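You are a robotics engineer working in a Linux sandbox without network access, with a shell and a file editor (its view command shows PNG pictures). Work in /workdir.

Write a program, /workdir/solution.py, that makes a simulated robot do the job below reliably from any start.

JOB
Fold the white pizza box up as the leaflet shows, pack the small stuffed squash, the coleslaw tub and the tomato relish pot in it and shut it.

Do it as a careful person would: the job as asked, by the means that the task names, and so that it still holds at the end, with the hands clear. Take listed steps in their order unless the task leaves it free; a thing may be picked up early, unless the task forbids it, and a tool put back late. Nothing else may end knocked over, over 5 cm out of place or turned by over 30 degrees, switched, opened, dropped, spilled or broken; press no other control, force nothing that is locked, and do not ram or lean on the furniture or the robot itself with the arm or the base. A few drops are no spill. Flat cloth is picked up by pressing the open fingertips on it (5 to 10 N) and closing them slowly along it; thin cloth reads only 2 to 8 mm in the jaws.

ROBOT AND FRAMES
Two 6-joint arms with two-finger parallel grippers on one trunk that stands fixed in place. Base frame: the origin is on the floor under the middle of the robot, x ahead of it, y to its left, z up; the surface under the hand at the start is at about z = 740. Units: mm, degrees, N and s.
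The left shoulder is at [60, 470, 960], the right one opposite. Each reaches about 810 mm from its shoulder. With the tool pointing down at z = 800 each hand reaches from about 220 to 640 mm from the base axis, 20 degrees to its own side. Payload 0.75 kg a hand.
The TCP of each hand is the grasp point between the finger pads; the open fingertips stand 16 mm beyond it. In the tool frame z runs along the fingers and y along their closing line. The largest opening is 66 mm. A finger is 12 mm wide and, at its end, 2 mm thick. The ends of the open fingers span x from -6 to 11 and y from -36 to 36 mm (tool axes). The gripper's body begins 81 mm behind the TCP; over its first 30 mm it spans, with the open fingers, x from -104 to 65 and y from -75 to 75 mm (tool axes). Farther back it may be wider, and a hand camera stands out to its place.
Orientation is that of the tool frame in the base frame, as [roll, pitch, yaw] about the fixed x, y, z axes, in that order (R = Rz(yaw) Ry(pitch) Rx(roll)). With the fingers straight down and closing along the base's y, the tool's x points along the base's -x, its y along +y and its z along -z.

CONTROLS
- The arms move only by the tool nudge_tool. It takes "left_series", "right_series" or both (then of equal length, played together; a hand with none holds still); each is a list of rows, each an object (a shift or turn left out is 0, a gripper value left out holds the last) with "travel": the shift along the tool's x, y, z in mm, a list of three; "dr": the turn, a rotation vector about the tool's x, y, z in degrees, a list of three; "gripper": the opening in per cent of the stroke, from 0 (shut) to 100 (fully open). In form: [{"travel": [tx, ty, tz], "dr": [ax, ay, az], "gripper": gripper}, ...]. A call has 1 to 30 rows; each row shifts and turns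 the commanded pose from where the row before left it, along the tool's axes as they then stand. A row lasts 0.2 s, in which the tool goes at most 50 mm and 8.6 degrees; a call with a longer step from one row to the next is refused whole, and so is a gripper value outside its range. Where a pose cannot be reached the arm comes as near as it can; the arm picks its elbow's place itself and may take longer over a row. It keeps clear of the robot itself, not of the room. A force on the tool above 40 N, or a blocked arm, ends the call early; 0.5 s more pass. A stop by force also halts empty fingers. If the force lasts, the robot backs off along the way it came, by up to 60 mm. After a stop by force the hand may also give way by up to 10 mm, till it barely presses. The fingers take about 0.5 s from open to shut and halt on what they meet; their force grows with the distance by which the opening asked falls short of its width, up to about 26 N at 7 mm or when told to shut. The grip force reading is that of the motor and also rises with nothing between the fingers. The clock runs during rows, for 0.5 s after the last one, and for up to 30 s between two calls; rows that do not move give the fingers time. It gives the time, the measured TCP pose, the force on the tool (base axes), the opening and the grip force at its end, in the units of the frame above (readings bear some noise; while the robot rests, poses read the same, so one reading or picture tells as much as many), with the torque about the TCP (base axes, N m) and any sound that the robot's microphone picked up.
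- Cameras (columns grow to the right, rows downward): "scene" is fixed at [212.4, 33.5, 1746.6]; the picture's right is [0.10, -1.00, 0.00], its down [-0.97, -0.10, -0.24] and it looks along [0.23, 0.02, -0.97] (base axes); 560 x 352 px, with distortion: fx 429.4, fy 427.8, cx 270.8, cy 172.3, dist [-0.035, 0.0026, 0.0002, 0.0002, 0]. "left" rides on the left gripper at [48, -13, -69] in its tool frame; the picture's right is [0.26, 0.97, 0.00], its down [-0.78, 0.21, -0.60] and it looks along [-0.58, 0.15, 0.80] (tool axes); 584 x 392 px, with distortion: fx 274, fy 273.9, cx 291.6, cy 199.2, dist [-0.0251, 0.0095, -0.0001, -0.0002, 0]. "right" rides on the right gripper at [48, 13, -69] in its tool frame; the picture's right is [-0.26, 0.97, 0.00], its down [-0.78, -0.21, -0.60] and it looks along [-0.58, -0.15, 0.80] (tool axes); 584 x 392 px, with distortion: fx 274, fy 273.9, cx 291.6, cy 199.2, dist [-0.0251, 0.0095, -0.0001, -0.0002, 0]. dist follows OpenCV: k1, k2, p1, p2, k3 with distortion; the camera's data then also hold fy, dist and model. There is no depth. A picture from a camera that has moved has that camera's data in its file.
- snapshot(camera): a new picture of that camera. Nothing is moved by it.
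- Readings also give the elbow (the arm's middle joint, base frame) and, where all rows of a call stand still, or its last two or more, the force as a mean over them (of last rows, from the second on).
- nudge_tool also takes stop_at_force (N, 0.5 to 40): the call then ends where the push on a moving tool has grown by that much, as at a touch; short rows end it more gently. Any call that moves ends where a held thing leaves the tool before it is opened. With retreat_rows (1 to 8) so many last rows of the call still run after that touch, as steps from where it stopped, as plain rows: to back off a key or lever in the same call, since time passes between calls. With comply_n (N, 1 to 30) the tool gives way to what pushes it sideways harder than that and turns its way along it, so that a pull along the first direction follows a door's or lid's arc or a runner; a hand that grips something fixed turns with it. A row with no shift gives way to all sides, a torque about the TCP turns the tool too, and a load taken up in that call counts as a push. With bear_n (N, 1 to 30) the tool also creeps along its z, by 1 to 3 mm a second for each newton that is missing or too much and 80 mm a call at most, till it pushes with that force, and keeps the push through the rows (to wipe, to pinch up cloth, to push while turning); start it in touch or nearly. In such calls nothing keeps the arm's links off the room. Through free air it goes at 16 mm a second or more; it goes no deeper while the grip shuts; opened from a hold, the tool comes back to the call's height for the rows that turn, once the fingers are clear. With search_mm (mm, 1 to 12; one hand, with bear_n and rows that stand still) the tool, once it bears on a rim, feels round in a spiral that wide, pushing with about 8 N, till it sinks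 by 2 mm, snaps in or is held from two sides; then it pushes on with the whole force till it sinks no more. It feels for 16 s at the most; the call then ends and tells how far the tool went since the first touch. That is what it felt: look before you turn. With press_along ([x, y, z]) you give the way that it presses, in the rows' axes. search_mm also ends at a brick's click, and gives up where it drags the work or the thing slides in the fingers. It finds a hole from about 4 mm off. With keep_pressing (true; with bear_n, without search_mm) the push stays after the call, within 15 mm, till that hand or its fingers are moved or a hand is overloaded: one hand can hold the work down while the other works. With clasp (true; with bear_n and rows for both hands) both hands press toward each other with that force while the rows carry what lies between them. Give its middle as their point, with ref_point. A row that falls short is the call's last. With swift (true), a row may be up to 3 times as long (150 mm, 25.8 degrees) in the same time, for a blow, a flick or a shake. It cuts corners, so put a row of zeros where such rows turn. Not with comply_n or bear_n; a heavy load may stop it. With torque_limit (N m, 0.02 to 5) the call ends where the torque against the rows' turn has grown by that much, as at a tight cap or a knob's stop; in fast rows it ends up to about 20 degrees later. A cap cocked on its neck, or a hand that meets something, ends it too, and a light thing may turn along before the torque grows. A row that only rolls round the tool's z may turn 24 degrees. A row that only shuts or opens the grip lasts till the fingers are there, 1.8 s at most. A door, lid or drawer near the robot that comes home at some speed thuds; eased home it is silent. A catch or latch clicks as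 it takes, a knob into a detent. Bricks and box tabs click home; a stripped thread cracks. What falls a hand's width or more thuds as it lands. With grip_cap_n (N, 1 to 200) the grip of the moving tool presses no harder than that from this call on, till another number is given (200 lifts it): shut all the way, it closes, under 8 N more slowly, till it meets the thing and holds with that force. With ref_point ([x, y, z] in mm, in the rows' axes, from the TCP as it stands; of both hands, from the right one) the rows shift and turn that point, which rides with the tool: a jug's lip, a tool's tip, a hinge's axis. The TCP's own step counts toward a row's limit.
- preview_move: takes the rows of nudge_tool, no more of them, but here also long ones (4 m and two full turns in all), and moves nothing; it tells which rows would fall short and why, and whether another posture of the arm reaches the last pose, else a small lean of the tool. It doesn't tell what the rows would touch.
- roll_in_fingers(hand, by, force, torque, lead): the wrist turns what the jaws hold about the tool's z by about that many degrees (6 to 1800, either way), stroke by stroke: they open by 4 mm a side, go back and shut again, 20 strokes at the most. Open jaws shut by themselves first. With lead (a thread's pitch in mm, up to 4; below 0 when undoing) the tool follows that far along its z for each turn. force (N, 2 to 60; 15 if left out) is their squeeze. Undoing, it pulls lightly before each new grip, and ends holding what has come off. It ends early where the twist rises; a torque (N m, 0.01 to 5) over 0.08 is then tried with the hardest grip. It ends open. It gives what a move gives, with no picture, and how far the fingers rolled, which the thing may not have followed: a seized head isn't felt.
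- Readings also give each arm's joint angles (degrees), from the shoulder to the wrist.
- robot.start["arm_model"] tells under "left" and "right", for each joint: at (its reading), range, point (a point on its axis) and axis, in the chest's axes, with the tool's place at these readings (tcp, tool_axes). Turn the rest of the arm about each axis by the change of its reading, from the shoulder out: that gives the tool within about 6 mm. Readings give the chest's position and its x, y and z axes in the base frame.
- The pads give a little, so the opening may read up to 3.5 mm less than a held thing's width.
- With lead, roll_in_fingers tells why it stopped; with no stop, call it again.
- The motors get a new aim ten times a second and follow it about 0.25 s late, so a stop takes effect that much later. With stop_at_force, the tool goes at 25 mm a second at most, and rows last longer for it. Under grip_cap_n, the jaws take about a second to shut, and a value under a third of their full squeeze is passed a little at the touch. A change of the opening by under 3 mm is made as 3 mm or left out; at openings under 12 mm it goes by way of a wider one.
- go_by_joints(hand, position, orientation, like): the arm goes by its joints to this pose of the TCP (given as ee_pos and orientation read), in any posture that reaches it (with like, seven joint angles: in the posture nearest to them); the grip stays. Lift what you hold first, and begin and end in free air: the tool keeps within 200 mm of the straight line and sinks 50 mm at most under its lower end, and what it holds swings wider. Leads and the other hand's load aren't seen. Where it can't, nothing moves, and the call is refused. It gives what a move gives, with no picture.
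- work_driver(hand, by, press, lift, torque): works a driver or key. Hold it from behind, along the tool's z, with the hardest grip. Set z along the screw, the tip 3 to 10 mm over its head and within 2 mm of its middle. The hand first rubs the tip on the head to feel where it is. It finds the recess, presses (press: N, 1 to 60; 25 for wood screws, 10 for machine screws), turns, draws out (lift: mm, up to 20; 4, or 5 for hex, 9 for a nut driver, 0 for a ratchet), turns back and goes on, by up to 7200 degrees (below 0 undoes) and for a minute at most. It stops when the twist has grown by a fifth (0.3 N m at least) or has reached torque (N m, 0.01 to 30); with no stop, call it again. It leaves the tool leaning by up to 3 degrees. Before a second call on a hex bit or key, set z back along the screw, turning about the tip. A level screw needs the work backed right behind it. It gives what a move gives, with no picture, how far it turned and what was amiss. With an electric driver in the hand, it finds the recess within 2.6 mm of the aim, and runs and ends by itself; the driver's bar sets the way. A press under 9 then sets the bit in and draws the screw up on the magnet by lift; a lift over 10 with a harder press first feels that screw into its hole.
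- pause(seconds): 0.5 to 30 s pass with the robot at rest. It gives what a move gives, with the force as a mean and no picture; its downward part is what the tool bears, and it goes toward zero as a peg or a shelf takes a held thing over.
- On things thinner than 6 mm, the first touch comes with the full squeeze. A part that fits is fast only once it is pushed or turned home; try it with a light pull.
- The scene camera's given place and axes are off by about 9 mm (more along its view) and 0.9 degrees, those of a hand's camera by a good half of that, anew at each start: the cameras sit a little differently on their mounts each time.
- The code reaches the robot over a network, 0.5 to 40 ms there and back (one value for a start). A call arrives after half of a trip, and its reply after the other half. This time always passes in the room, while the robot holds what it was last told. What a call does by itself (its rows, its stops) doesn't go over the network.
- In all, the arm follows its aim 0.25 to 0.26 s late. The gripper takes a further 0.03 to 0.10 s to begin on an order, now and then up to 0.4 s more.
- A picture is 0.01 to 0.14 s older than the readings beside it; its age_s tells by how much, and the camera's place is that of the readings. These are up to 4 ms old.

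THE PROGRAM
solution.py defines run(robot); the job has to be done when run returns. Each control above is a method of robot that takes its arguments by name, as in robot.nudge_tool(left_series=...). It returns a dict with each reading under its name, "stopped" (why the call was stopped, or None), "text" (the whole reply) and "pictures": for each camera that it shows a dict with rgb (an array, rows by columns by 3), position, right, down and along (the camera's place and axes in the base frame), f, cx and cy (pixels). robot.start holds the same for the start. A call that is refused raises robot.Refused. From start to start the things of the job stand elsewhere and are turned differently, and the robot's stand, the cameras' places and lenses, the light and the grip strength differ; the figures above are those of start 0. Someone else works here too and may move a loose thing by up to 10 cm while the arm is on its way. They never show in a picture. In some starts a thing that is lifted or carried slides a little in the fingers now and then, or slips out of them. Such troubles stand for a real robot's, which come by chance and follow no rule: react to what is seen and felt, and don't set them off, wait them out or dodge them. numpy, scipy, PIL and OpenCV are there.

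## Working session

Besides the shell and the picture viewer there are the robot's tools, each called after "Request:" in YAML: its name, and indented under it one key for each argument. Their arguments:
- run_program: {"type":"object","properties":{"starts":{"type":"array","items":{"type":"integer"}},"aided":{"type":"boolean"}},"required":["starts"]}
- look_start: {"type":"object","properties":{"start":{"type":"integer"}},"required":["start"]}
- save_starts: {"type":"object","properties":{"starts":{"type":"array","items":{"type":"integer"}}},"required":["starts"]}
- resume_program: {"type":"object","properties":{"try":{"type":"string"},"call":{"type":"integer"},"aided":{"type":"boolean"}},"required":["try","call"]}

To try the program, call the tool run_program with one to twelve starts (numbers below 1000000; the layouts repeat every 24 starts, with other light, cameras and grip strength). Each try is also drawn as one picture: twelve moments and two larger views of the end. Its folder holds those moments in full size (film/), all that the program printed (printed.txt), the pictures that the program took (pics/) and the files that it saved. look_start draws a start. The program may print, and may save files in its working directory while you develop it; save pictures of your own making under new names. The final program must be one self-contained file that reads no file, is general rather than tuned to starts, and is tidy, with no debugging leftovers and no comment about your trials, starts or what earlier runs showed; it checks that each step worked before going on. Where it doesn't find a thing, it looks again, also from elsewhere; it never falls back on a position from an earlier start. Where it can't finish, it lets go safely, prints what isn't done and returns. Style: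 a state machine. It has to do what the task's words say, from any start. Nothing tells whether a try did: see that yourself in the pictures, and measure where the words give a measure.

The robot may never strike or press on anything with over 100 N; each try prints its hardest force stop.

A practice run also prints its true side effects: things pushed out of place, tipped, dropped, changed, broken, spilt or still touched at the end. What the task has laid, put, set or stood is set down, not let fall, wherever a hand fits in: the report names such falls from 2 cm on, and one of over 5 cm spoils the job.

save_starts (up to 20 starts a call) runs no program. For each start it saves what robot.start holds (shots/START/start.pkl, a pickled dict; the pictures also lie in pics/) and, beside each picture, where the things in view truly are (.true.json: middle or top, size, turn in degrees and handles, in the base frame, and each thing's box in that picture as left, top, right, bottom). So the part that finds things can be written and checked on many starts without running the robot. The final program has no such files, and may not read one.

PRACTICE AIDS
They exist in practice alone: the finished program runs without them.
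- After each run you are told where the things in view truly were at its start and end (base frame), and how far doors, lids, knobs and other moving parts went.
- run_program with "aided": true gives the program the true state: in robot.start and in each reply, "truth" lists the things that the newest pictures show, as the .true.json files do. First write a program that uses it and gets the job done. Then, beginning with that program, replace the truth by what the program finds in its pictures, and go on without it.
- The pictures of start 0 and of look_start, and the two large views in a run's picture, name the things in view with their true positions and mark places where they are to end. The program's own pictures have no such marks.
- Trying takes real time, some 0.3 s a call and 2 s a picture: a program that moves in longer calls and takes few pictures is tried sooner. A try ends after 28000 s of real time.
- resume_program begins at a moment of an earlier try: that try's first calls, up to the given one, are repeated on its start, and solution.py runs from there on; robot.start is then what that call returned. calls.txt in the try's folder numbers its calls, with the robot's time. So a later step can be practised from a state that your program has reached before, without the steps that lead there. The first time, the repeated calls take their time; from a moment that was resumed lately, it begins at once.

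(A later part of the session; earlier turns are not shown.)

View /workdir/v/m0.png

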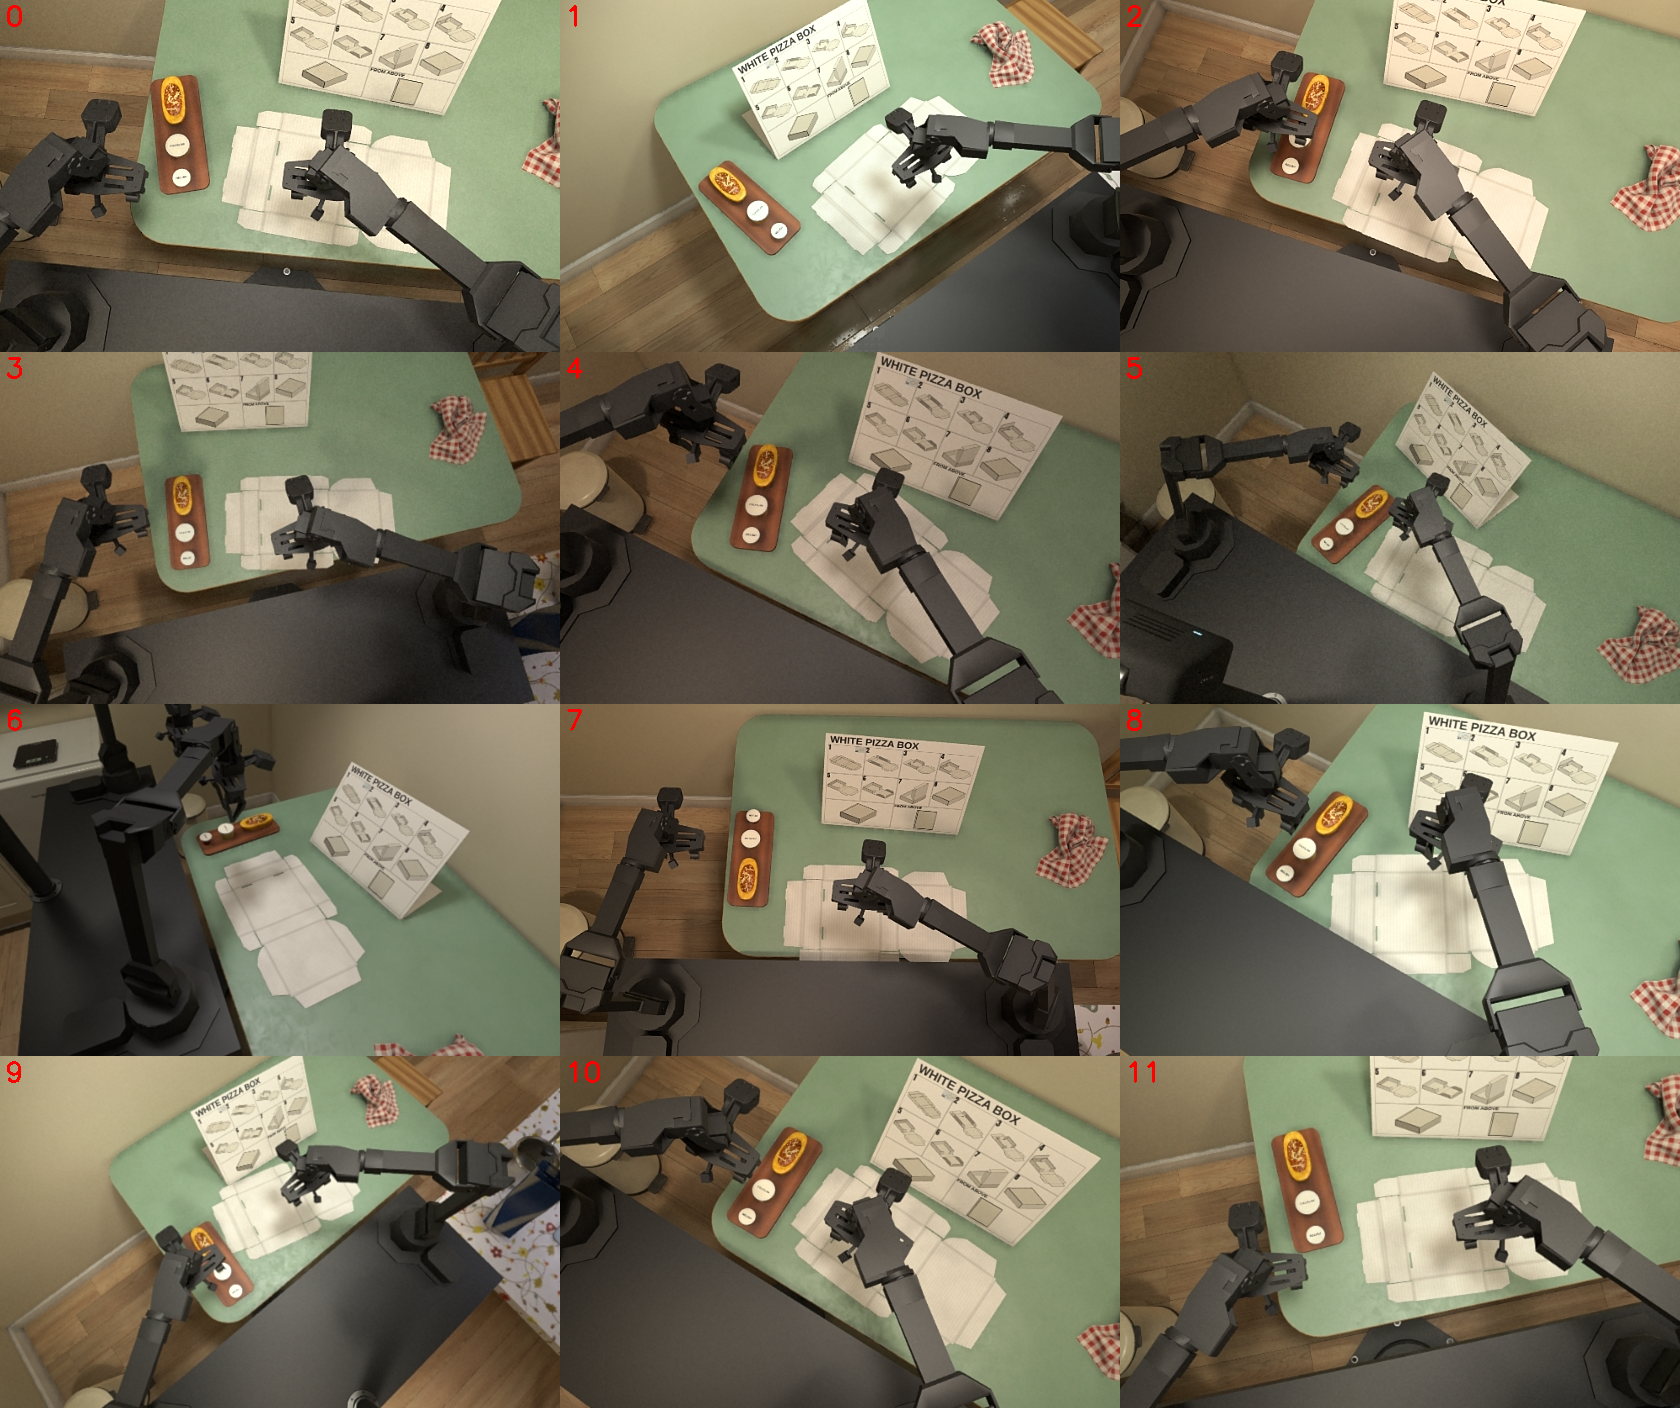

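View /workdir/v/m1.png

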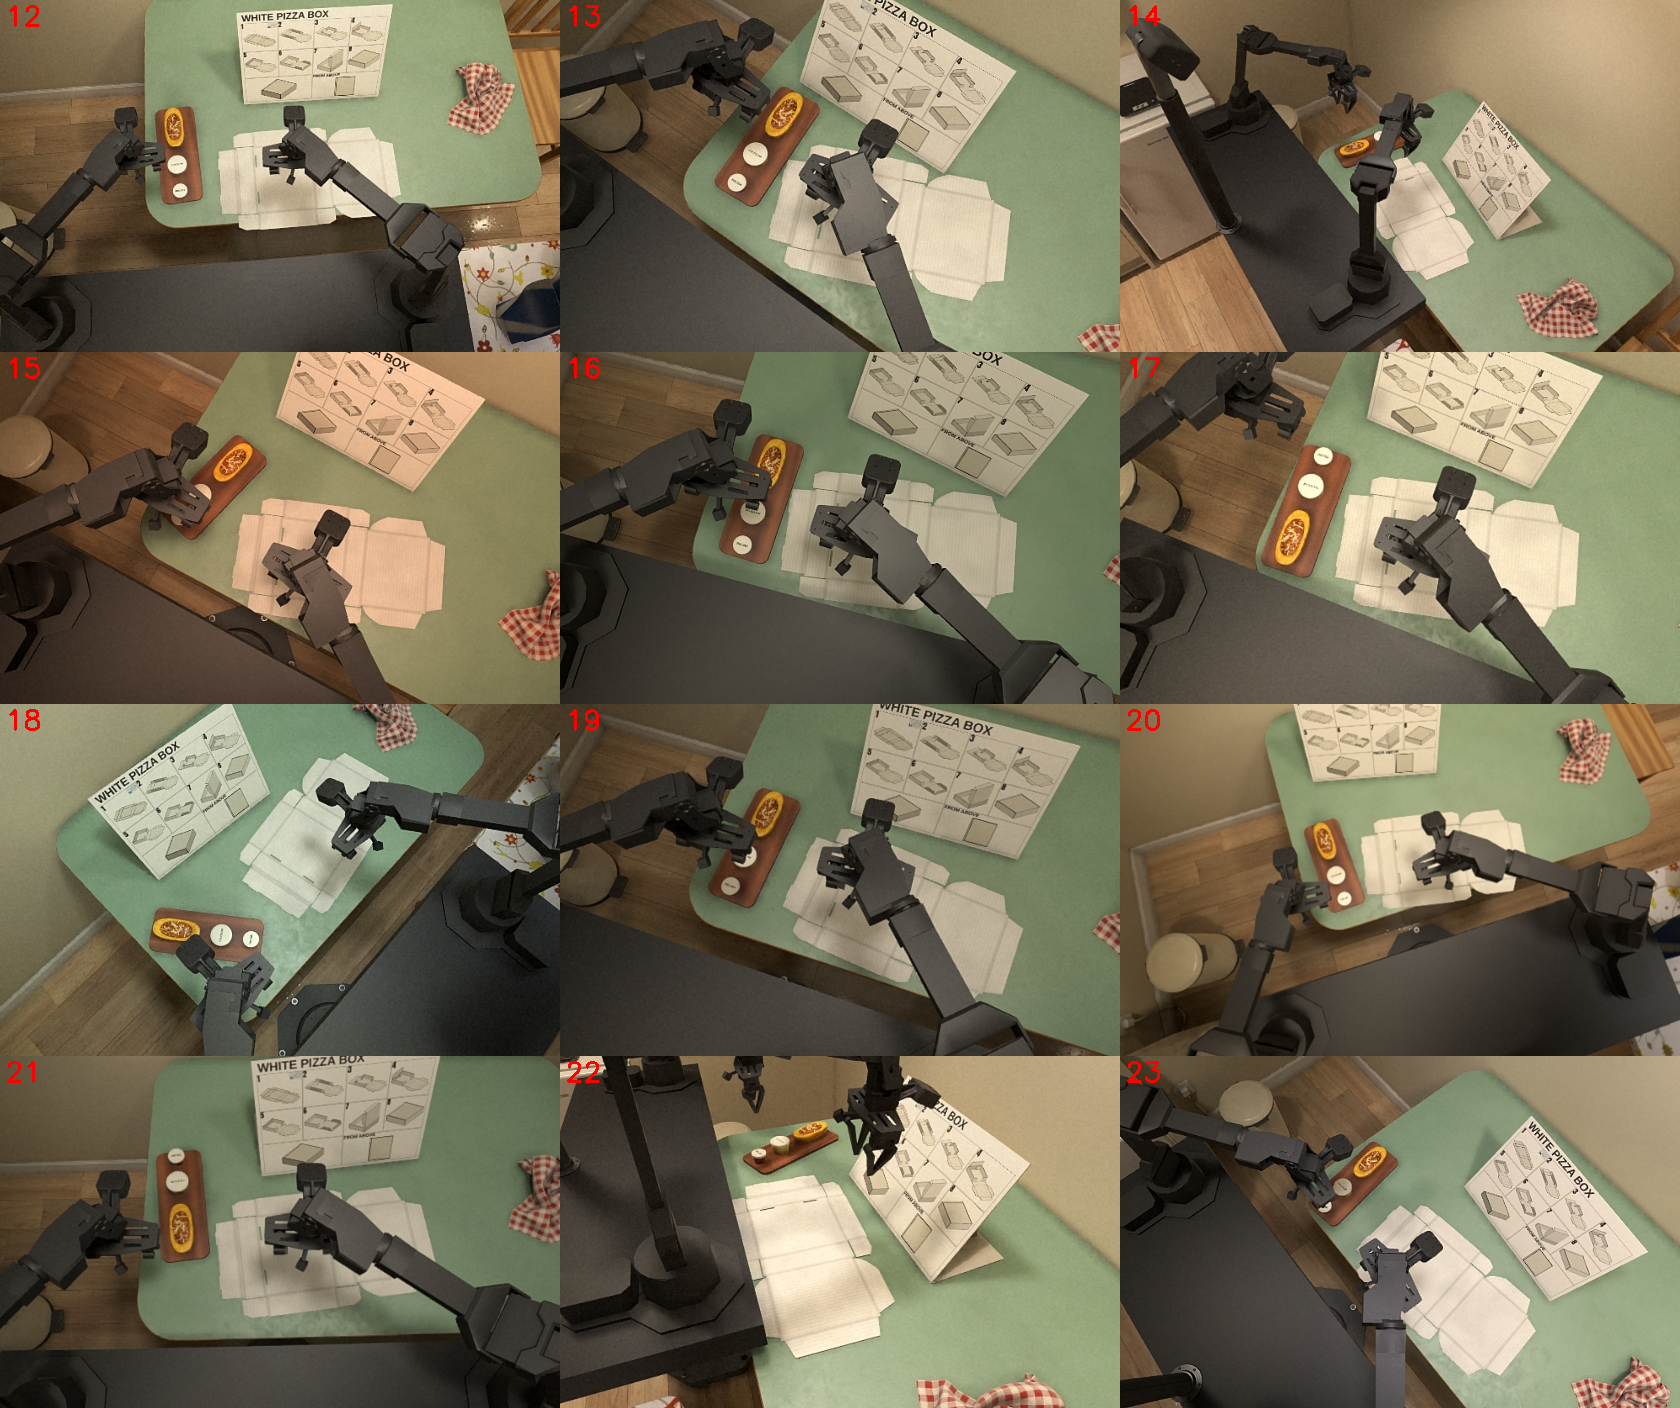

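```bash
cd /workdir; python3 - <<'E'
import json,numpy as np,collections,pickle
acc=collections.defaultdict(list)
for i in range(24):
    seen={}
    for c in ['scene','left','right']:
        for t in json.load(open(f'/workdir/shots/{i}/pics/000_{c}.true.json'))['things']: seen[t['name']]=t
    b=seen['white pizza box']; 
    # refine yaw
    a=np.radians(b['yaw']); R=np.array([[np.cos(a),-np.sin(a),0],[np.sin(a),np.cos(a),0],[0,0,1]])
    c=np.array(b['centre'])
    for n,t in seen.items():
        if 'pivot' in t:
            acc[n].append(np.r_[R.T@(np.array(t['centre'])-c),R.T@(np.array(t['pivot'])-c),R.T@np.array(t['axis']),R.T@(np.array(t.get('handles',[c])[0])-c),t['shut_open']])
    s=pickle.load(open(f'shots/{i}/start.pkl','rb'))
    print(i,s['left_ee_pos'],s['right_ee_pos'],s['chest position'],s['pictures']['scene']['position'],s['pictures']['scene']['f'],s['pictures']['scene']['rgb'].shape,s['pictures']['left']['f'],s['pictures']['left']['rgb'].shape, s['arm_model']['left']['point'][1],s['arm_model']['right']['point'][1], [n for n in seen if 'pizza box' not in n])
np.set_printoptions(precision=1,suppress=True,linewidth=200)
for n,v in acc.items(): print(n[16:].ljust(18),len(v),np.mean(v,0))
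E
```

```text
0 [318.6, 324.4, 1025.4] [350.5, -36.2, 984.5] [0.1, -0.1, 960.0] [ 212.4   33.5 1746.6] 429.4 (352, 560, 3) 274.0 (392, 584, 3) [60.0, 470.0, 0.0] [60.0, -470.0, 0.0] ['small stuffed squash', 'coleslaw tub', 'tomato relish pot']
1 [302.3, 738.6, 999.9] [386.3, -155.3, 969.1] [-0.0, 0.0, 960.1] [ 107.9  259.5 1930.1] 464.7 (352, 560, 3) 274.0 (392, 584, 3) [60.0, 470.0, 0.0] [60.0, -470.0, 0.0] ['small stuffed squash', 'coleslaw tub', 'tomato relish pot']
2 [367.8, 196.2, 1003.4] [345.6, -67.0, 1012.7] [-0.0, 0.0, 959.9] [ 184.1  -75.1 1755.9] 404.9 (352, 560, 3) 274.0 (392, 584, 3) [60.0, 470.0, 0.0] [60.0, -470.0, 0.0] ['small stuffed squash', 'coleslaw tub', 'tomato relish pot', 'cherry cheese board']
3 [378.9, 300.5, 1070.9] [277.5, -77.8, 1063.5] [0.1, -0.1, 960.1] [ 177.5   25.5 1805.5] 346.9 (352, 560, 3) 274.0 (392, 584, 3) [60.0, 470.0, 0.0] [60.0, -470.0, 0.0] ['small stuffed squash', 'coleslaw tub', 'tomato relish pot', 'cherry cheese board']
4 [352.3, 224.1, 1067.9] [340.3, -89.8, 967.5] [-0.1, 0.1, 959.9] [ 108.8 -132.2 1738.4] 412.0 (352, 560, 3) 274.0 (392, 584, 3) [60.0, 470.0, 0.0] [60.0, -470.0, 0.0] ['small stuffed squash', 'coleslaw tub', 'tomato relish pot']
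5 [377.0, 178.2, 996.0] [330.9, -122.9, 1051.3] [-0.1, -0.2, 960.0] [-103.5 -298.4 2120.7] 464.7 (352, 560, 3) 274.0 (392, 584, 3) [60.0, 470.0, 0.0] [60.0, -470.0, 0.0] ['small stuffed squash', 'coleslaw tub', 'tomato relish pot', 'cherry cheese board']
6 [270.0, 104.0, 1072.2] [327.3, -131.2, 1044.7] [0.2, 0.1, 960.0] [ 177.  -785.5 1527.6] 327.6 (352, 560, 3) 274.0 (392, 584, 3) [60.0, 470.0, 0.0] [60.0, -470.0, 0.0] ['small stuffed squash', 'coleslaw tub', 'tomato relish pot', 'cherry cheese board']
7 [402.2, 395.4, 1032.4] [285.6, -40.0, 1054.1] [-0.1, 0.1, 959.8] [  54.9   54.8 2088.6] 464.7 (352, 560, 3) 274.0 (392, 584, 3) [60.0, 470.0, 0.0] [60.0, -470.0, 0.0] ['small stuffed squash', 'coleslaw tub', 'tomato relish pot', 'cherry cheese board']
8 [269.3, 105.4, 1060.9] [367.0, -198.0, 1022.8] [-0.1, 0.1, 960.0] [  50.  -268.5 1757.7] 436.4 (352, 560, 3) 274.0 (392, 584, 3) [60.0, 470.0, 0.0] [60.0, -470.0, 0.0] ['small stuffed squash', 'coleslaw tub', 'tomato relish pot', 'cherry cheese board']
9 [333.0, 117.1, 999.9] [339.6, -242.5, 984.3] [-0.0, 0.1, 960.0] [ 151.7   55.4 1738.2] 289.8 (352, 560, 3) 274.0 (392, 584, 3) [60.0, 470.0, 0.0] [60.0, -470.0, 0.0] ['small stuffed squash', 'coleslaw tub', 'tomato relish pot', 'cherry cheese board']
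10 [319.7, 150.9, 1043.0] [323.7, -139.3, 1001.4] [0.0, 0.2, 959.9] [ 171.3 -174.6 1767. ] 422.8 (352, 560, 3) 274.0 (392, 584, 3) [60.0, 470.0, 0.0] [60.0, -470.0, 0.0] ['small stuffed squash', 'coleslaw tub', 'tomato relish pot', 'cherry cheese board']
11 [371.2, 190.9, 984.5] [367.8, -196.8, 997.7] [-0.0, 0.0, 960.1] [ 281.4  -10.1 1748. ] 427.2 (352, 560, 3) 274.0 (392, 584, 3) [60.0, 470.0, 0.0] [60.0, -470.0, 0.0] ['small stuffed squash', 'coleslaw tub', 'tomato relish pot']
12 [410.0, 202.3, 974.6] [379.1, -173.5, 990.0] [0.1, -0.1, 960.3] [  81.9  -86.9 2068.6] 464.7 (352, 560, 3) 274.0 (392, 584, 3) [60.0, 470.0, 0.0] [60.0, -470.0, 0.0] ['small stuffed squash', 'coleslaw tub', 'tomato relish pot', 'cherry cheese board']
13 [389.5, 225.0, 1017.7] [349.9, -43.9, 1029.8] [-0.1, 0.2, 960.0] [ 181.8 -122.7 1797.5] 464.7 (352, 560, 3) 274.0 (392, 584, 3) [60.0, 470.0, 0.0] [60.0, -470.0, 0.0] ['small stuffed squash', 'coleslaw tub', 'tomato relish pot', 'cherry cheese board']
14 [334.9, 110.0, 1015.8] [360.7, -209.8, 1048.9] [-0.1, -0.1, 959.9] [ -266.7 -1060.5  2156.8] 464.7 (352, 560, 3) 274.0 (392, 584, 3) [60.0, 470.0, 0.0] [60.0, -470.0, 0.0] ['small stuffed squash', 'coleslaw tub', 'tomato relish pot', 'cherry cheese board']
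15 [354.8, 220.8, 1075.9] [349.8, -44.1, 1021.3] [0.1, -0.1, 960.1] [ 283.5  -19.2 1818.2] 417.6 (352, 560, 3) 274.0 (392, 584, 3) [60.0, 470.0, 0.0] [60.0, -470.0, 0.0] ['small stuffed squash', 'coleslaw tub', 'tomato relish pot', 'cherry cheese board']
16 [314.8, 160.7, 1043.1] [280.0, -66.4, 1049.6] [0.1, -0.0, 959.9] [ 168.2  -49.5 1803.6] 462.3 (352, 560, 3) 274.0 (392, 584, 3) [60.0, 470.0, 0.0] [60.0, -470.0, 0.0] ['small stuffed squash', 'coleslaw tub', 'tomato relish pot', 'cherry cheese board']
17 [417.5, 320.7, 1018.8] [288.4, -15.5, 1065.5] [0.1, 0.0, 960.0] [ 179.4    7.4 1786.4] 461.3 (352, 560, 3) 274.0 (392, 584, 3) [60.0, 470.0, 0.0] [60.0, -470.0, 0.0] ['small stuffed squash', 'coleslaw tub', 'tomato relish pot', 'cherry cheese board']
18 [340.7, 89.3, 1039.1] [396.6, -319.2, 975.1] [-0.0, 0.2, 959.9] [ 296.5   58.  1773. ] 379.7 (352, 560, 3) 274.0 (392, 584, 3) [60.0, 470.0, 0.0] [60.0, -470.0, 0.0] ['small stuffed squash', 'coleslaw tub', 'tomato relish pot']
19 [348.4, 53.3, 1032.6] [362.4, -206.8, 1004.0] [-0.3, 0.2, 960.0] [ 142.3 -226.7 1754.4] 452.4 (352, 560, 3) 274.0 (392, 584, 3) [60.0, 470.0, 0.0] [60.0, -470.0, 0.0] ['small stuffed squash', 'coleslaw tub', 'tomato relish pot', 'cherry cheese board']
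20 [374.1, 304.0, 981.1] [350.0, -37.0, 974.9] [0.1, -0.0, 960.0] [ 242.   119.8 1789.2] 330.0 (352, 560, 3) 274.0 (392, 584, 3) [60.0, 470.0, 0.0] [60.0, -470.0, 0.0] ['small stuffed squash', 'coleslaw tub', 'tomato relish pot', 'cherry cheese board']
21 [356.3, 295.9, 967.8] [350.3, -38.6, 992.6] [0.0, 0.2, 960.2] [ 162.    31.6 1732.4] 403.5 (352, 560, 3) 274.0 (392, 584, 3) [60.0, 470.0, 0.0] [60.0, -470.0, 0.0] ['small stuffed squash', 'coleslaw tub', 'tomato relish pot', 'cherry cheese board']
22 [286.9, -12.0, 945.8] [419.0, -426.0, 995.2] [-0.1, -0.1, 959.9] [ 162.  -973.9 1391.8] 394.8 (352, 560, 3) 274.0 (392, 584, 3) [60.0, 470.0, 0.0] [60.0, -470.0, 0.0] ['small stuffed squash', 'coleslaw tub', 'tomato relish pot', 'cherry cheese board']
23 [323.8, 140.8, 990.3] [321.3, -145.8, 1013.7] [0.2, -0.2, 959.9] [ 245.8 -244.3 1801.5] 372.9 (352, 560, 3) 274.0 (392, 584, 3) [60.0, 470.0, 0.0] [60.0, -470.0, 0.0] ['small stuffed squash', 'coleslaw tub', 'tomato relish pot', 'cherry cheese board']
right side         23 [126.1  -0.    0.  101.6   0.1   0.    0.   -1.    0.    0.    0.    0.   90.    0. ]
right back ear     23 [126.  110.8   0.  126.9  83.3   0.    1.    0.    0.  121.9 131.7   0.   90.    0. ]
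back wall          24 [ -0.  111.3   0.   -0.   86.6   0.    1.    0.    0.    0.    0.    0.   90.    0. ]
right front ear    23 [ 126.  -112.4    0.   126.8  -83.2    0.    -1.    -0.     0.   121.7 -135.2    0.    90.     0. ]
front wall         24 [  -0.1 -111.2    0.     0.   -86.7    0.    -1.    -0.     0.     0.     0.     0.    90.     0. ]
wall top           24 [   0.1 -139.2    0.     0.1 -135.6    0.    -1.    -0.     0.     0.     0.     0.    90.     0. ]
right lid wing     11 [116.6 220.3   0.   97.3 217.3   0.   -0.   -1.    0.  130.5 231.5   0.   90.    0. ]
lid                11 [  0.2 217.3   0.    0.2 135.6   0.    1.   -0.    0.    0.    0.    0.   90.    0. ]
left side          24 [-126.2   -0.     0.  -101.4    0.     0.    -0.     1.     0.     0.     0.     0.    90.     0. ]
inner wall         23 [  -0.  -166.6    0.     0.1 -142.4    0.    -1.    -0.     0.    -0.  -182.7    0.    90.     0. ]
left back ear      17 [-125.9  110.6    0.  -126.6   83.     0.     1.     0.     0.  -116.2  131.6    0.    90.     0. ]
left front ear     15 [-126.  -112.7    0.  -126.7  -83.5    0.    -1.    -0.     0.  -115.9 -135.4    0.    90.     0. ]
left lid wing      2 [-116.   220.4    0.   -97.4  217.2    0.     0.     1.     0.  -130.5  231.5    0.    90.     0. ]
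```

Request:
look_start:
  start: 22

```text
time_s: 0.0
left_ee_pos: [286.9, -12.0, 945.8]
left_orientation: [179.1, -0.5, 179.6]
left_contact_force: [-0.6, -0.7, -0.8]
left_moment: [0.02, -0.03, -0.01]
left_opening: 66.1
left_gripper_force: 0.0
left_joint angles: [64.8, 39.4, 0.0, 52.2, 0.1, 89.4, 64.3]
left_elbow: [161.1, 256.2, 1154.0]
right_ee_pos: [419.0, -426.0, 995.2]
right_orientation: [-179.8, -0.8, -179.9]
right_contact_force: [-0.4, 0.1, 0.2]
right_moment: [0.0, 0.0, 0.01]
right_opening: 66.1
right_gripper_force: 0.1
right_joint angles: [7.1, 2.2, 0.0, 99.8, -0.1, 78.8, 6.9]
right_elbow: [131.1, -461.1, 1257.0]
chest position: [-0.1, -0.1, 959.9]
chest axes: [[1.0, -0.0002, 0.0], [0.0002, 1.0, 0.0], [0.0, 0.0, 1.0]]
pictures: runs/003_start22/pics/000_scene.png, runs/003_start22/pics/000_right.png, runs/003_start22/pics/000_left.png
```

View /workdir/runs/003_start22/pics/000_right.png

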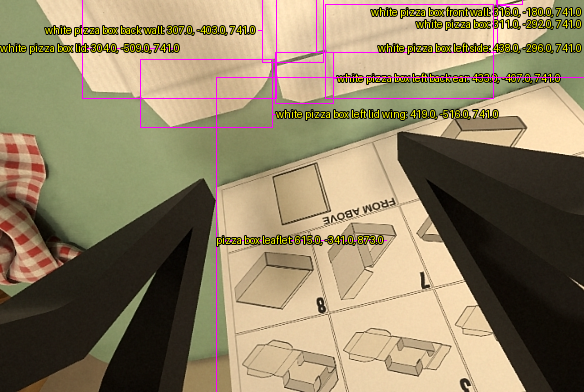

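```bash
cd /workdir; python3 - <<'E'
import pickle,numpy as np,cv2
from PIL import Image
ims=[pickle.load(open(f'shots/{i}/start.pkl','rb'))['pictures']['right']['rgb'][::-1,::-1].copy() for i in range(12)]
rows=[np.hstack(ims[r*3:r*3+3]) for r in range(4)]
Image.fromarray(np.vstack(rows)).save(f'v/m.png')
E
```

```text
(no output)
```

View /workdir/v/m.png

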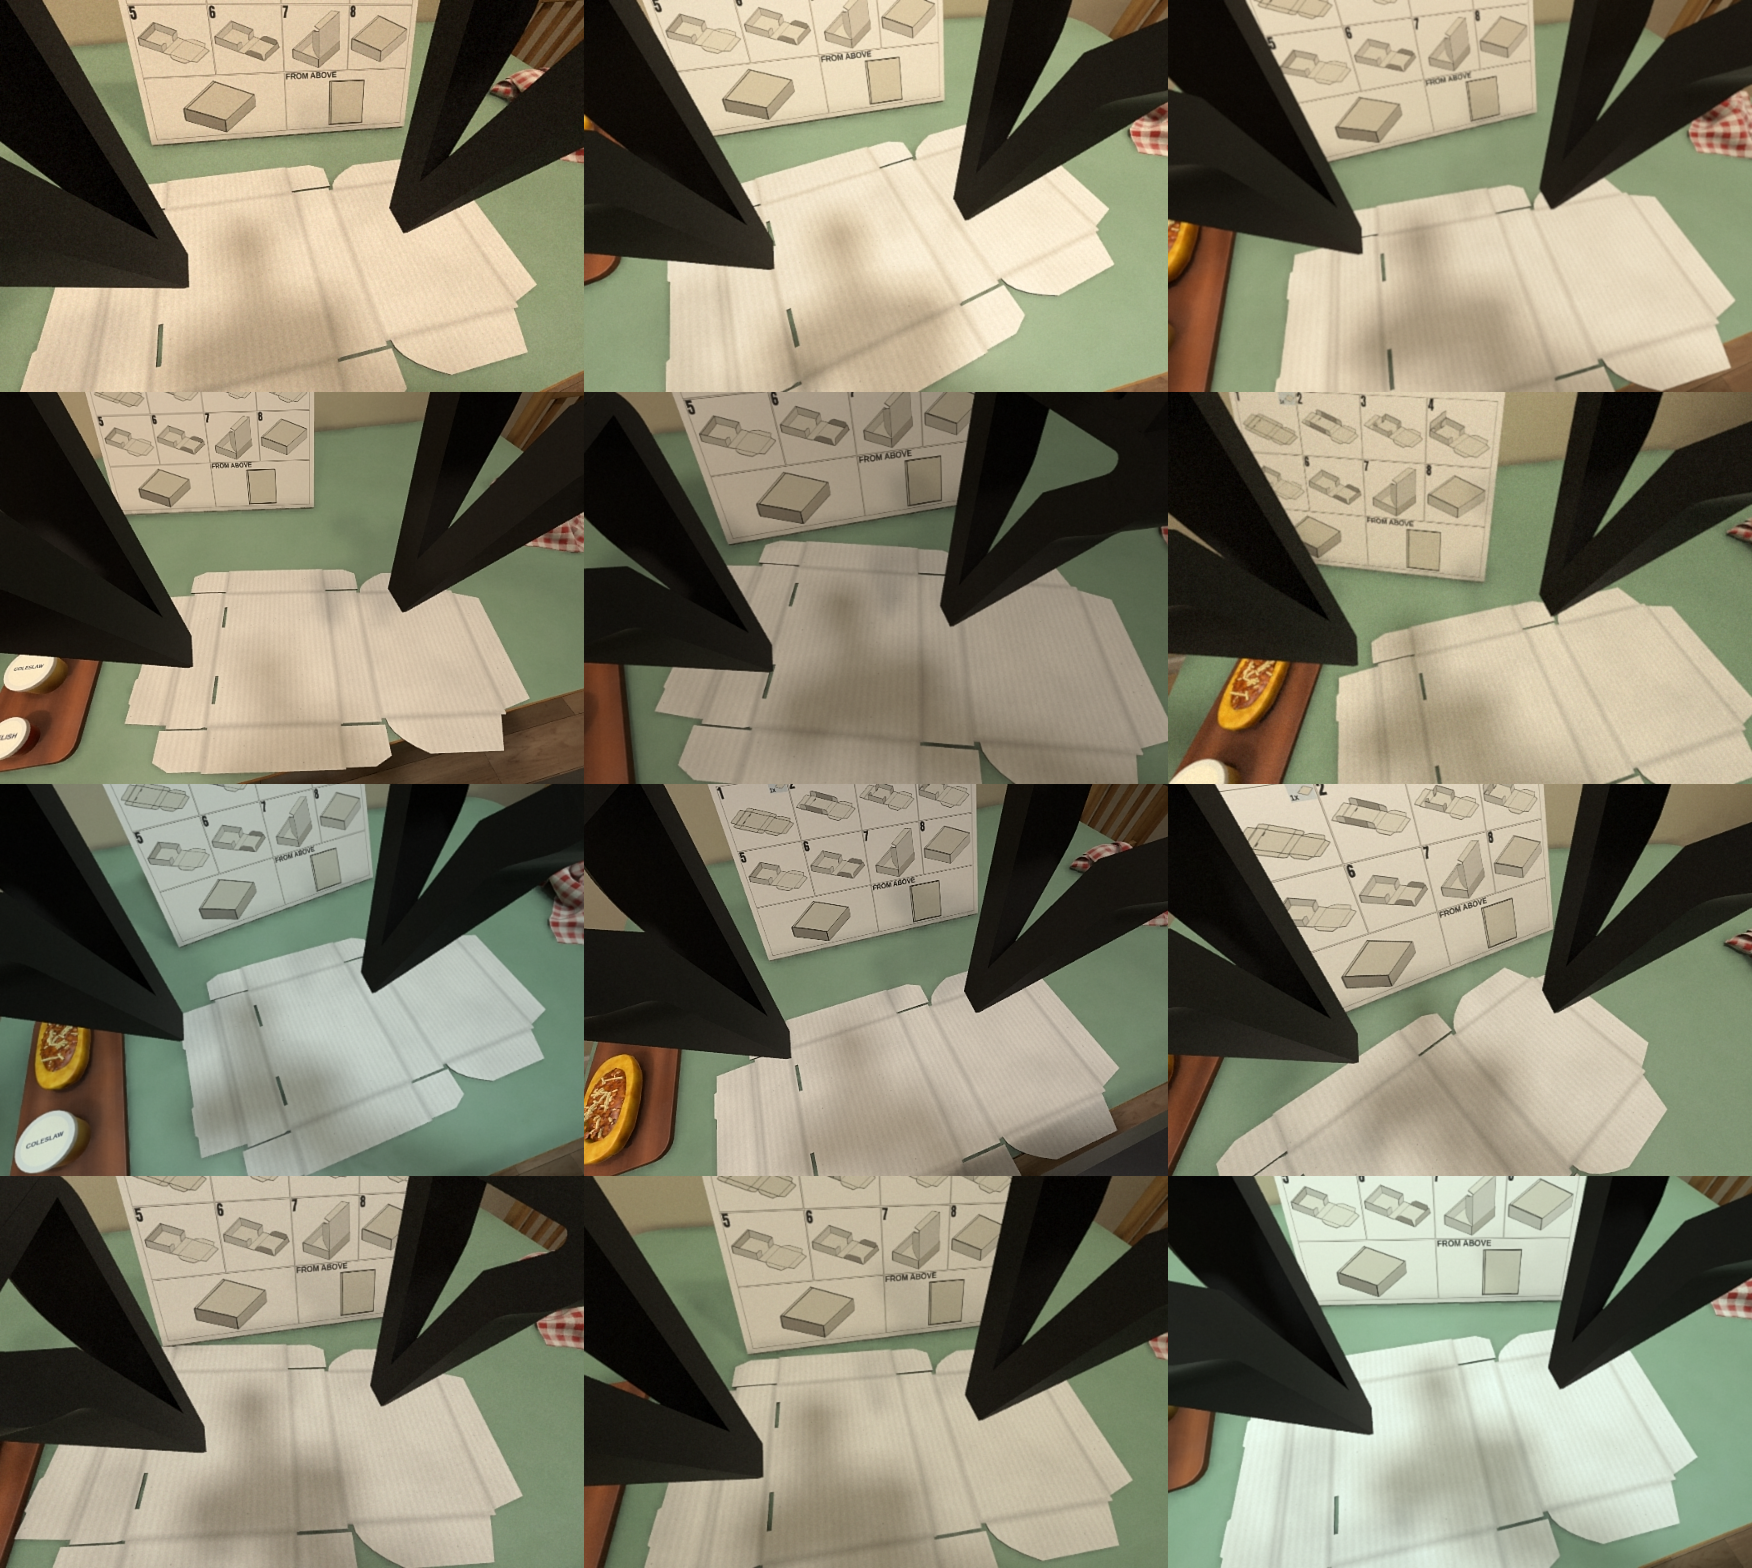

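```bash
cd /workdir; mkdir -p dev; cat > dev/lib0.py <<'E'
import numpy as np, cv2, json, pickle
from scipy.spatial.transform import Rotation as Rot
np.set_printoptions(precision=1,suppress=True,linewidth=200)
def rpy(o): return Rot.from_euler('xyz',o,degrees=True).as_matrix()
def rv(v): return Rot.from_rotvec(np.array(v,float),degrees=True).as_matrix()
def unit(v): v=np.array(v,float); return v/np.linalg.norm(v)
def frame(z,y):
    z=unit(z); y=np.array(y,float); y=unit(y-z*(y@z)); return np.column_stack([np.cross(y,z),y,z])
DOWN=frame([0,0,-1],[0,1,0])
class Bot:
    def __init__(s,robot):
        s.r=robot; s.last=robot.start; s.cmd={h:s.pose(h) for h in('left','right')}; s.n=0
    def pose(s,h): return np.array(s.last[h+'_ee_pos']),rpy(s.last[h+'_orientation'])
    def rows(s,h,wps,step=30,turn=6):
        p,R=s.cmd[h]; out=[]
        for w in wps:
            q=np.array(w[0],float); Q=R if len(w)<2 or w[1] is None else w[1]; g=w[2] if len(w)>2 else None
            d=Rot.from_matrix(R.T@Q).as_rotvec(degrees=True)
            n=max(1,int(np.ceil(max(np.linalg.norm(q-p)/step,np.linalg.norm(d)/turn))))
            dp=(q-p)/n
            for i in range(n):
                row={'travel':(R.T@dp).tolist(),'dr':(d/n).tolist()}
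                if g is not None: row['gripper']=g
                R=R@rv(d/n); p=p+dp; out.append((row,p,R))
        return out
    def go(s,left=None,right=None,step=30,turn=6,**kw):
        ser={h:s.rows(h,w,step,turn) for h,w in(('left',left),('right',right)) if w}
        n=max(len(v) for v in ser.values())
        for h,v in ser.items():
            while len(v)<n: v.append(({'travel':[0,0,0]},v[-1][1],v[-1][2]))
        for i in range(0,n,30):
            s.last=s.r.nudge_tool(**{h+'_series':[x[0] for x in v[i:i+30]] for h,v in ser.items()},**kw)
            for h,v in ser.items(): s.cmd[h]=v[min(i+29,n-1)][1:]
            if s.last['stopped']: print('STOP',s.last['stopped']); break
        for h in ser:
            p,R=s.pose(h); print(h,'t',s.last['time_s'],'cmd',s.cmd[h][0],'err',p-s.cmd[h][0],'rot',Rot.from_matrix(R@s.cmd[h][1].T).as_rotvec(degrees=True),'F',s.last[h+'_contact_force'],'open',s.last[h+'_opening'],'q',s.last[h+'_joint angles'])
        return s.last
    def snap(s,c):
        r=s.r.snapshot(camera=c); return r['pictures'][c]
E
cat > dev/e1.py <<'E'
def run(robot):
    b=Bot(robot)
    r=b.go(right=[([450,-100,1000],DOWN)])
    print(r['text']); print(r.keys(), r['pictures'].keys())
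    r=b.go(right=[([450,-100,1000],DOWN)])
    r=b.go(right=[([450,-100,1000],DOWN)])
    b.go(right=[([560,-150,960],rv([0,-30,0])@rv([0,0,10])@DOWN)]); b.snap('right')
    b.go(right=[([640,-100,980],rv([0,-25,0])@DOWN)]); b.snap('right')
    b.go(right=[([640,-200,980],rv([0,-25,0])@DOWN)]); b.snap('right')
    b.go(right=[([640,-280,980],rv([0,-25,0])@DOWN)]); b.snap('right')
    b.go(right=[([640,-280,920],rv([0,-25,0])@DOWN)]); b.snap('right')
    b.go(right=[([640,-180,920],rv([0,-25,0])@DOWN)]); b.snap('right')
    b.go(right=[([400,-100,950],rv([0,30,0])@DOWN)]); b.snap('right')
    b.go(right=[([400,-250,950],rv([0,30,0])@DOWN)]); b.snap('right')
    b.go(right=[([300,-470,950],DOWN)]); r=robot.snapshot(camera='scene'); print(r['text'])
E
cat dev/lib0.py dev/e1.py > solution.py; python3 - <<'E'
import json
for c in ['scene','left','right']:
  for t in json.load(open(f'/workdir/shots/12/pics/000_{c}.true.json'))['things']: print(c,t['name'])
E
```

```text
scene white pizza box
scene small stuffed squash
scene white pizza box inside
scene coleslaw tub
scene tomato relish pot
scene cherry cheese board
scene white pizza box right side
scene white pizza box back wall
scene white pizza box front wall
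scene white pizza box right back ear
scene white pizza box right front ear
scene white pizza box wall top
scene white pizza box left side
scene white pizza box inner wall
scene white pizza box left back ear
scene white pizza box left front ear
left white pizza box
left small stuffed squash
left white pizza box inside
left coleslaw tub
left tomato relish pot
left cherry cheese board
left white pizza box right side
left white pizza box back wall
left white pizza box front wall
left white pizza box right back ear
left white pizza box right front ear
left white pizza box wall top
left white pizza box left side
left white pizza box inner wall
left white pizza box left back ear
left white pizza box left front ear
right white pizza box
right small stuffed squash
right white pizza box inside
right coleslaw tub
right tomato relish pot
right cherry cheese board
right white pizza box right side
right white pizza box back wall
right white pizza box front wall
right white pizza box right back ear
right white pizza box right front ear
right white pizza box wall top
right white pizza box left side
right white pizza box inner wall
right white pizza box left back ear
right white pizza box left front ear
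```

Request:
run_program:
  starts: [12]
  aided: true

```text
start 12: the program ran to its end; ended at 17 s after 21 calls; force stops 0; side effects: none; picture: runs/004_start12/film.png
truly, at the start (base frame, mm): white pizza box middle [422.0, -164.0, 741.0], turned -180.0 degrees; small stuffed squash middle [593.0, 152.0, 768.0], turned -86.0 degrees; white pizza box inside top [422.0, -165.0, 743.0], turned -180.0 degrees; coleslaw tub middle [473.0, 145.0, 769.0], turned -86.0 degrees; tomato relish pot middle [396.0, 140.0, 765.0], turned -86.0 degrees; cherry cheese board middle [518.0, 147.0, 745.0], turned -86.0 degrees; white pizza box right side middle [296.0, -164.0, 741.0], turned to -0.0 degrees (shut 90.0, open 0.0); white pizza box back wall middle [422.0, -275.0, 741.0], turned to -0.0 degrees (shut 90.0, open 0.0); white pizza box front wall middle [422.0, -53.0, 741.0], turned to -0.0 degrees (shut 90.0, open 0.0); white pizza box right back ear middle [296.0, -275.0, 741.0], turned to 0.0 degrees (shut 90.0, open 0.0); white pizza box right front ear middle [296.0, -52.0, 741.0], turned to -0.0 degrees (shut 90.0, open 0.0); white pizza box wall top middle [421.0, -25.0, 741.0], turned to -0.0 degrees (shut 90.0, open 0.0); white pizza box left side middle [548.0, -163.0, 741.0], turned to 0.0 degrees (shut 90.0, open 0.0); white pizza box inner wall middle [421.0, 3.0, 741.0], turned to -0.0 degrees (shut 90.0, open 0.0); white pizza box left back ear middle [548.0, -274.0, 741.0], turned to 0.0 degrees (shut 90.0, open 0.0); white pizza box left front ear middle [548.0, -51.0, 741.0], turned to -0.0 degrees (shut 90.0, open 0.0)
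truly, at the end (base frame, mm): white pizza box middle [422.0, -164.0, 741.0], turned -180.0 degrees; small stuffed squash middle [593.0, 152.0, 768.0], turned -86.0 degrees; white pizza box inside top [422.0, -165.0, 743.0], turned -180.0 degrees; coleslaw tub middle [473.0, 145.0, 769.0], turned -86.0 degrees; tomato relish pot middle [396.0, 140.0, 765.0], turned -86.0 degrees; white pizza box right lid wing middle [306.0, -385.0, 741.0], turned to 0.0 degrees (shut 90.0, open 0.0); white pizza box lid flap middle [423.0, -483.0, 741.0], turned to 0.0 degrees (shut 90.0, open 0.0); cherry cheese board middle [518.0, 147.0, 745.0], turned -86.0 degrees; white pizza box lid middle [422.0, -381.0, 741.0], turned to 0.0 degrees (shut 90.0, open 0.0); white pizza box inner wall middle [421.0, 3.0, 741.0], turned to -0.0 degrees (shut 90.0, open 0.0); white pizza box right back ear middle [296.0, -275.0, 741.0], turned to 0.0 degrees (shut 90.0, open 0.0); white pizza box wall top middle [421.0, -25.0, 741.0], turned to -0.0 degrees (shut 90.0, open 0.0); white pizza box back wall middle [422.0, -275.0, 741.0], turned to -0.0 degrees (shut 90.0, open 0.0); white pizza box left lid wing middle [538.0, -384.0, 741.0], turned to 0.0 degrees (shut 90.0, open 0.0); white pizza box front wall middle [422.0, -53.0, 741.0], turned to -0.0 degrees (shut 90.0, open 0.0); white pizza box right front ear middle [296.0, -52.0, 741.0], turned to -0.0 degrees (shut 90.0, open 0.0)
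truly, parts that move: white pizza box right side turns from 90 (shut) to 0 (open) degrees: -0 at the start, -0 to -0 on the way, -0 at the end; white pizza box back wall turns from 90 (shut) to 0 (open) degrees: -0 at the start, -0 to -0 on the way, -0 at the end; white pizza box front wall turns from 90 (shut) to 0 (open) degrees: -0 at the start, -0 to -0 on the way, -0 at the end; white pizza box right back ear turns from 90 (shut) to 0 (open) degrees: 0 at the start, 0 to 0 on the way, 0 at the end; white pizza box right front ear turns from 90 (shut) to 0 (open) degrees: -0 at the start, -0 to -0 on the way, -0 at the end; white pizza box wall top turns from 90 (shut) to 0 (open) degrees: -0 at the start, -0 to -0 on the way, -0 at the end; white pizza box left side turns from 90 (shut) to 0 (open) degrees: 0 at the start, 0 to 0 on the way, 0 at the end; white pizza box inner wall turns from 90 (shut) to 0 (open) degrees: -0 at the start, -0 to -0 on the way, -0 at the end
ment: [0.08, -0.04, 0.06]
right_opening: 65.9
right_gripper_force: 0.0
right_joint angles: [43.2, 40.9, 0.0, 39.0, 0.0, 100.3, 42.8]
right_elbow: [235.8, -305.1, 1148.0]
right joints allow a turn about the tool's z of: [130.0, -210.0]
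chest position: [0.1, -0.1, 960.3]
chest axes: [[1.0, 0.0, 0.0], [0.0, 1.0, 0.0], [0.0, 0.0, 1.0]]
dict_keys(['stopped', 'text', 'time_s', 'left_ee_pos', 'left_orientation', 'left_contact_force', 'left_moment', 'left_opening', 'left_gripper_force', 'left_joint angles', 'left_elbow', 'right_ee_pos', 'right_orientation', 'right_contact_force', 'right_moment', 'right_opening', 'right_gripper_force', 'right_joint angles', 'right_elbow', "right joints allow a turn about the tool's z of", 'chest position', 'chest axes', 'truth', 'pictures']) dict_keys([])
right t 2.2 cmd [ 450. -100. 1000.] err [ 0.9 -2.7  1.3] rot [-0.1 -0.   0.3] F [-5.7, -6.0, -3.3] open 65.9 q [43.2, 41.0, 0.0, 38.8, 0.0, 100.4, 42.9]
right t 2.9 cmd [ 450. -100. 1000.] err [ 0.9 -2.6  1.3] rot [-0.1 -0.   0.3] F [-5.1, -5.4, -2.3] open 65.9 q [43.2, 41.0, 0.0, 38.8, 0.0, 100.4, 42.9]
right t 4.7 cmd [ 560. -150.  960.] err [ -1.5   1.8 -13.2] rot [-0.4  1.3  0. ] F [6.6, 4.1, 0.2] open 65.9 q [38.7, 34.9, 0.0, 64.7, -20.8, 59.3, 35.9]
right t 5.9 cmd [ 640. -100.  980.] err [-34.2 -20.   -9.3] rot [-2.1 -1.9  3.8] F [-3.2, -2.7, 0.1] open 65.9 q [37.6, 58.5, 0.0, 15.4, -16.3, 84.6, 31.8]
right t 7.3 cmd [ 640. -200.  980.] err [-25.1 -19.8 -18.7] rot [-2.3 -0.9  3.4] F [8.2, 4.0, 0.0] open 65.9 q [28.4, 38.2, 0.0, 55.3, -13.9, 64.4, 28.0]
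right t 8.4 cmd [ 640. -280.  980.] err [-20.2 -20.2 -13.9] rot [-2.1 -0.8  3.4] F [7.2, 3.2, 0.8] open 65.9 q [19.9, 31.1, 0.0, 66.6, -10.4, 58.5, 19.5]
right t 9.4 cmd [ 640. -280.  920.] err [-19.5 -19.4   3.3] rot [-1.3 -2.3  3.9] F [0.0, 0.3, 1.8] open 65.9 q [19.8, 32.1, 0.0, 73.6, -11.2, 48.9, 21.0]
right t 10.8 cmd [ 640. -180.  920.] err [-28.6 -20.4  -7.1] rot [-1.6 -1.7  4. ] F [-5.0, -3.1, 0.3] open 65.9 q [30.2, 40.5, 0.0, 60.6, -15.4, 56.3, 31.8]
right t 13.4 cmd [ 400. -100.  950.] err [-30.3 -35.4 -23.5] rot [-2.3 -1.9  3.9] F [6.0, 4.4, -0.7] open 65.9 q [40.8, 39.7, 0.0, 60.0, 15.3, 104.2, 38.1]
right t 14.9 cmd [ 400. -250.  950.] err [-21.9 -34.9 -17.4] rot [-1.9 -1.3  3.5] F [5.8, 1.6, -0.3] open 65.9 q [25.4, 23.9, 0.0, 86.0, 8.9, 97.6, 21.4]
right t 17.4 cmd [ 300. -470.  950.] err [ -7.6 -41.   -8.2] rot [-0.9 -1.8  3.6] F [3.4, -1.1, 0.3] open 65.9 q [-9.5, -19.7, 0.0, 133.5, -0.7, 64.3, -12.8]
taken
```

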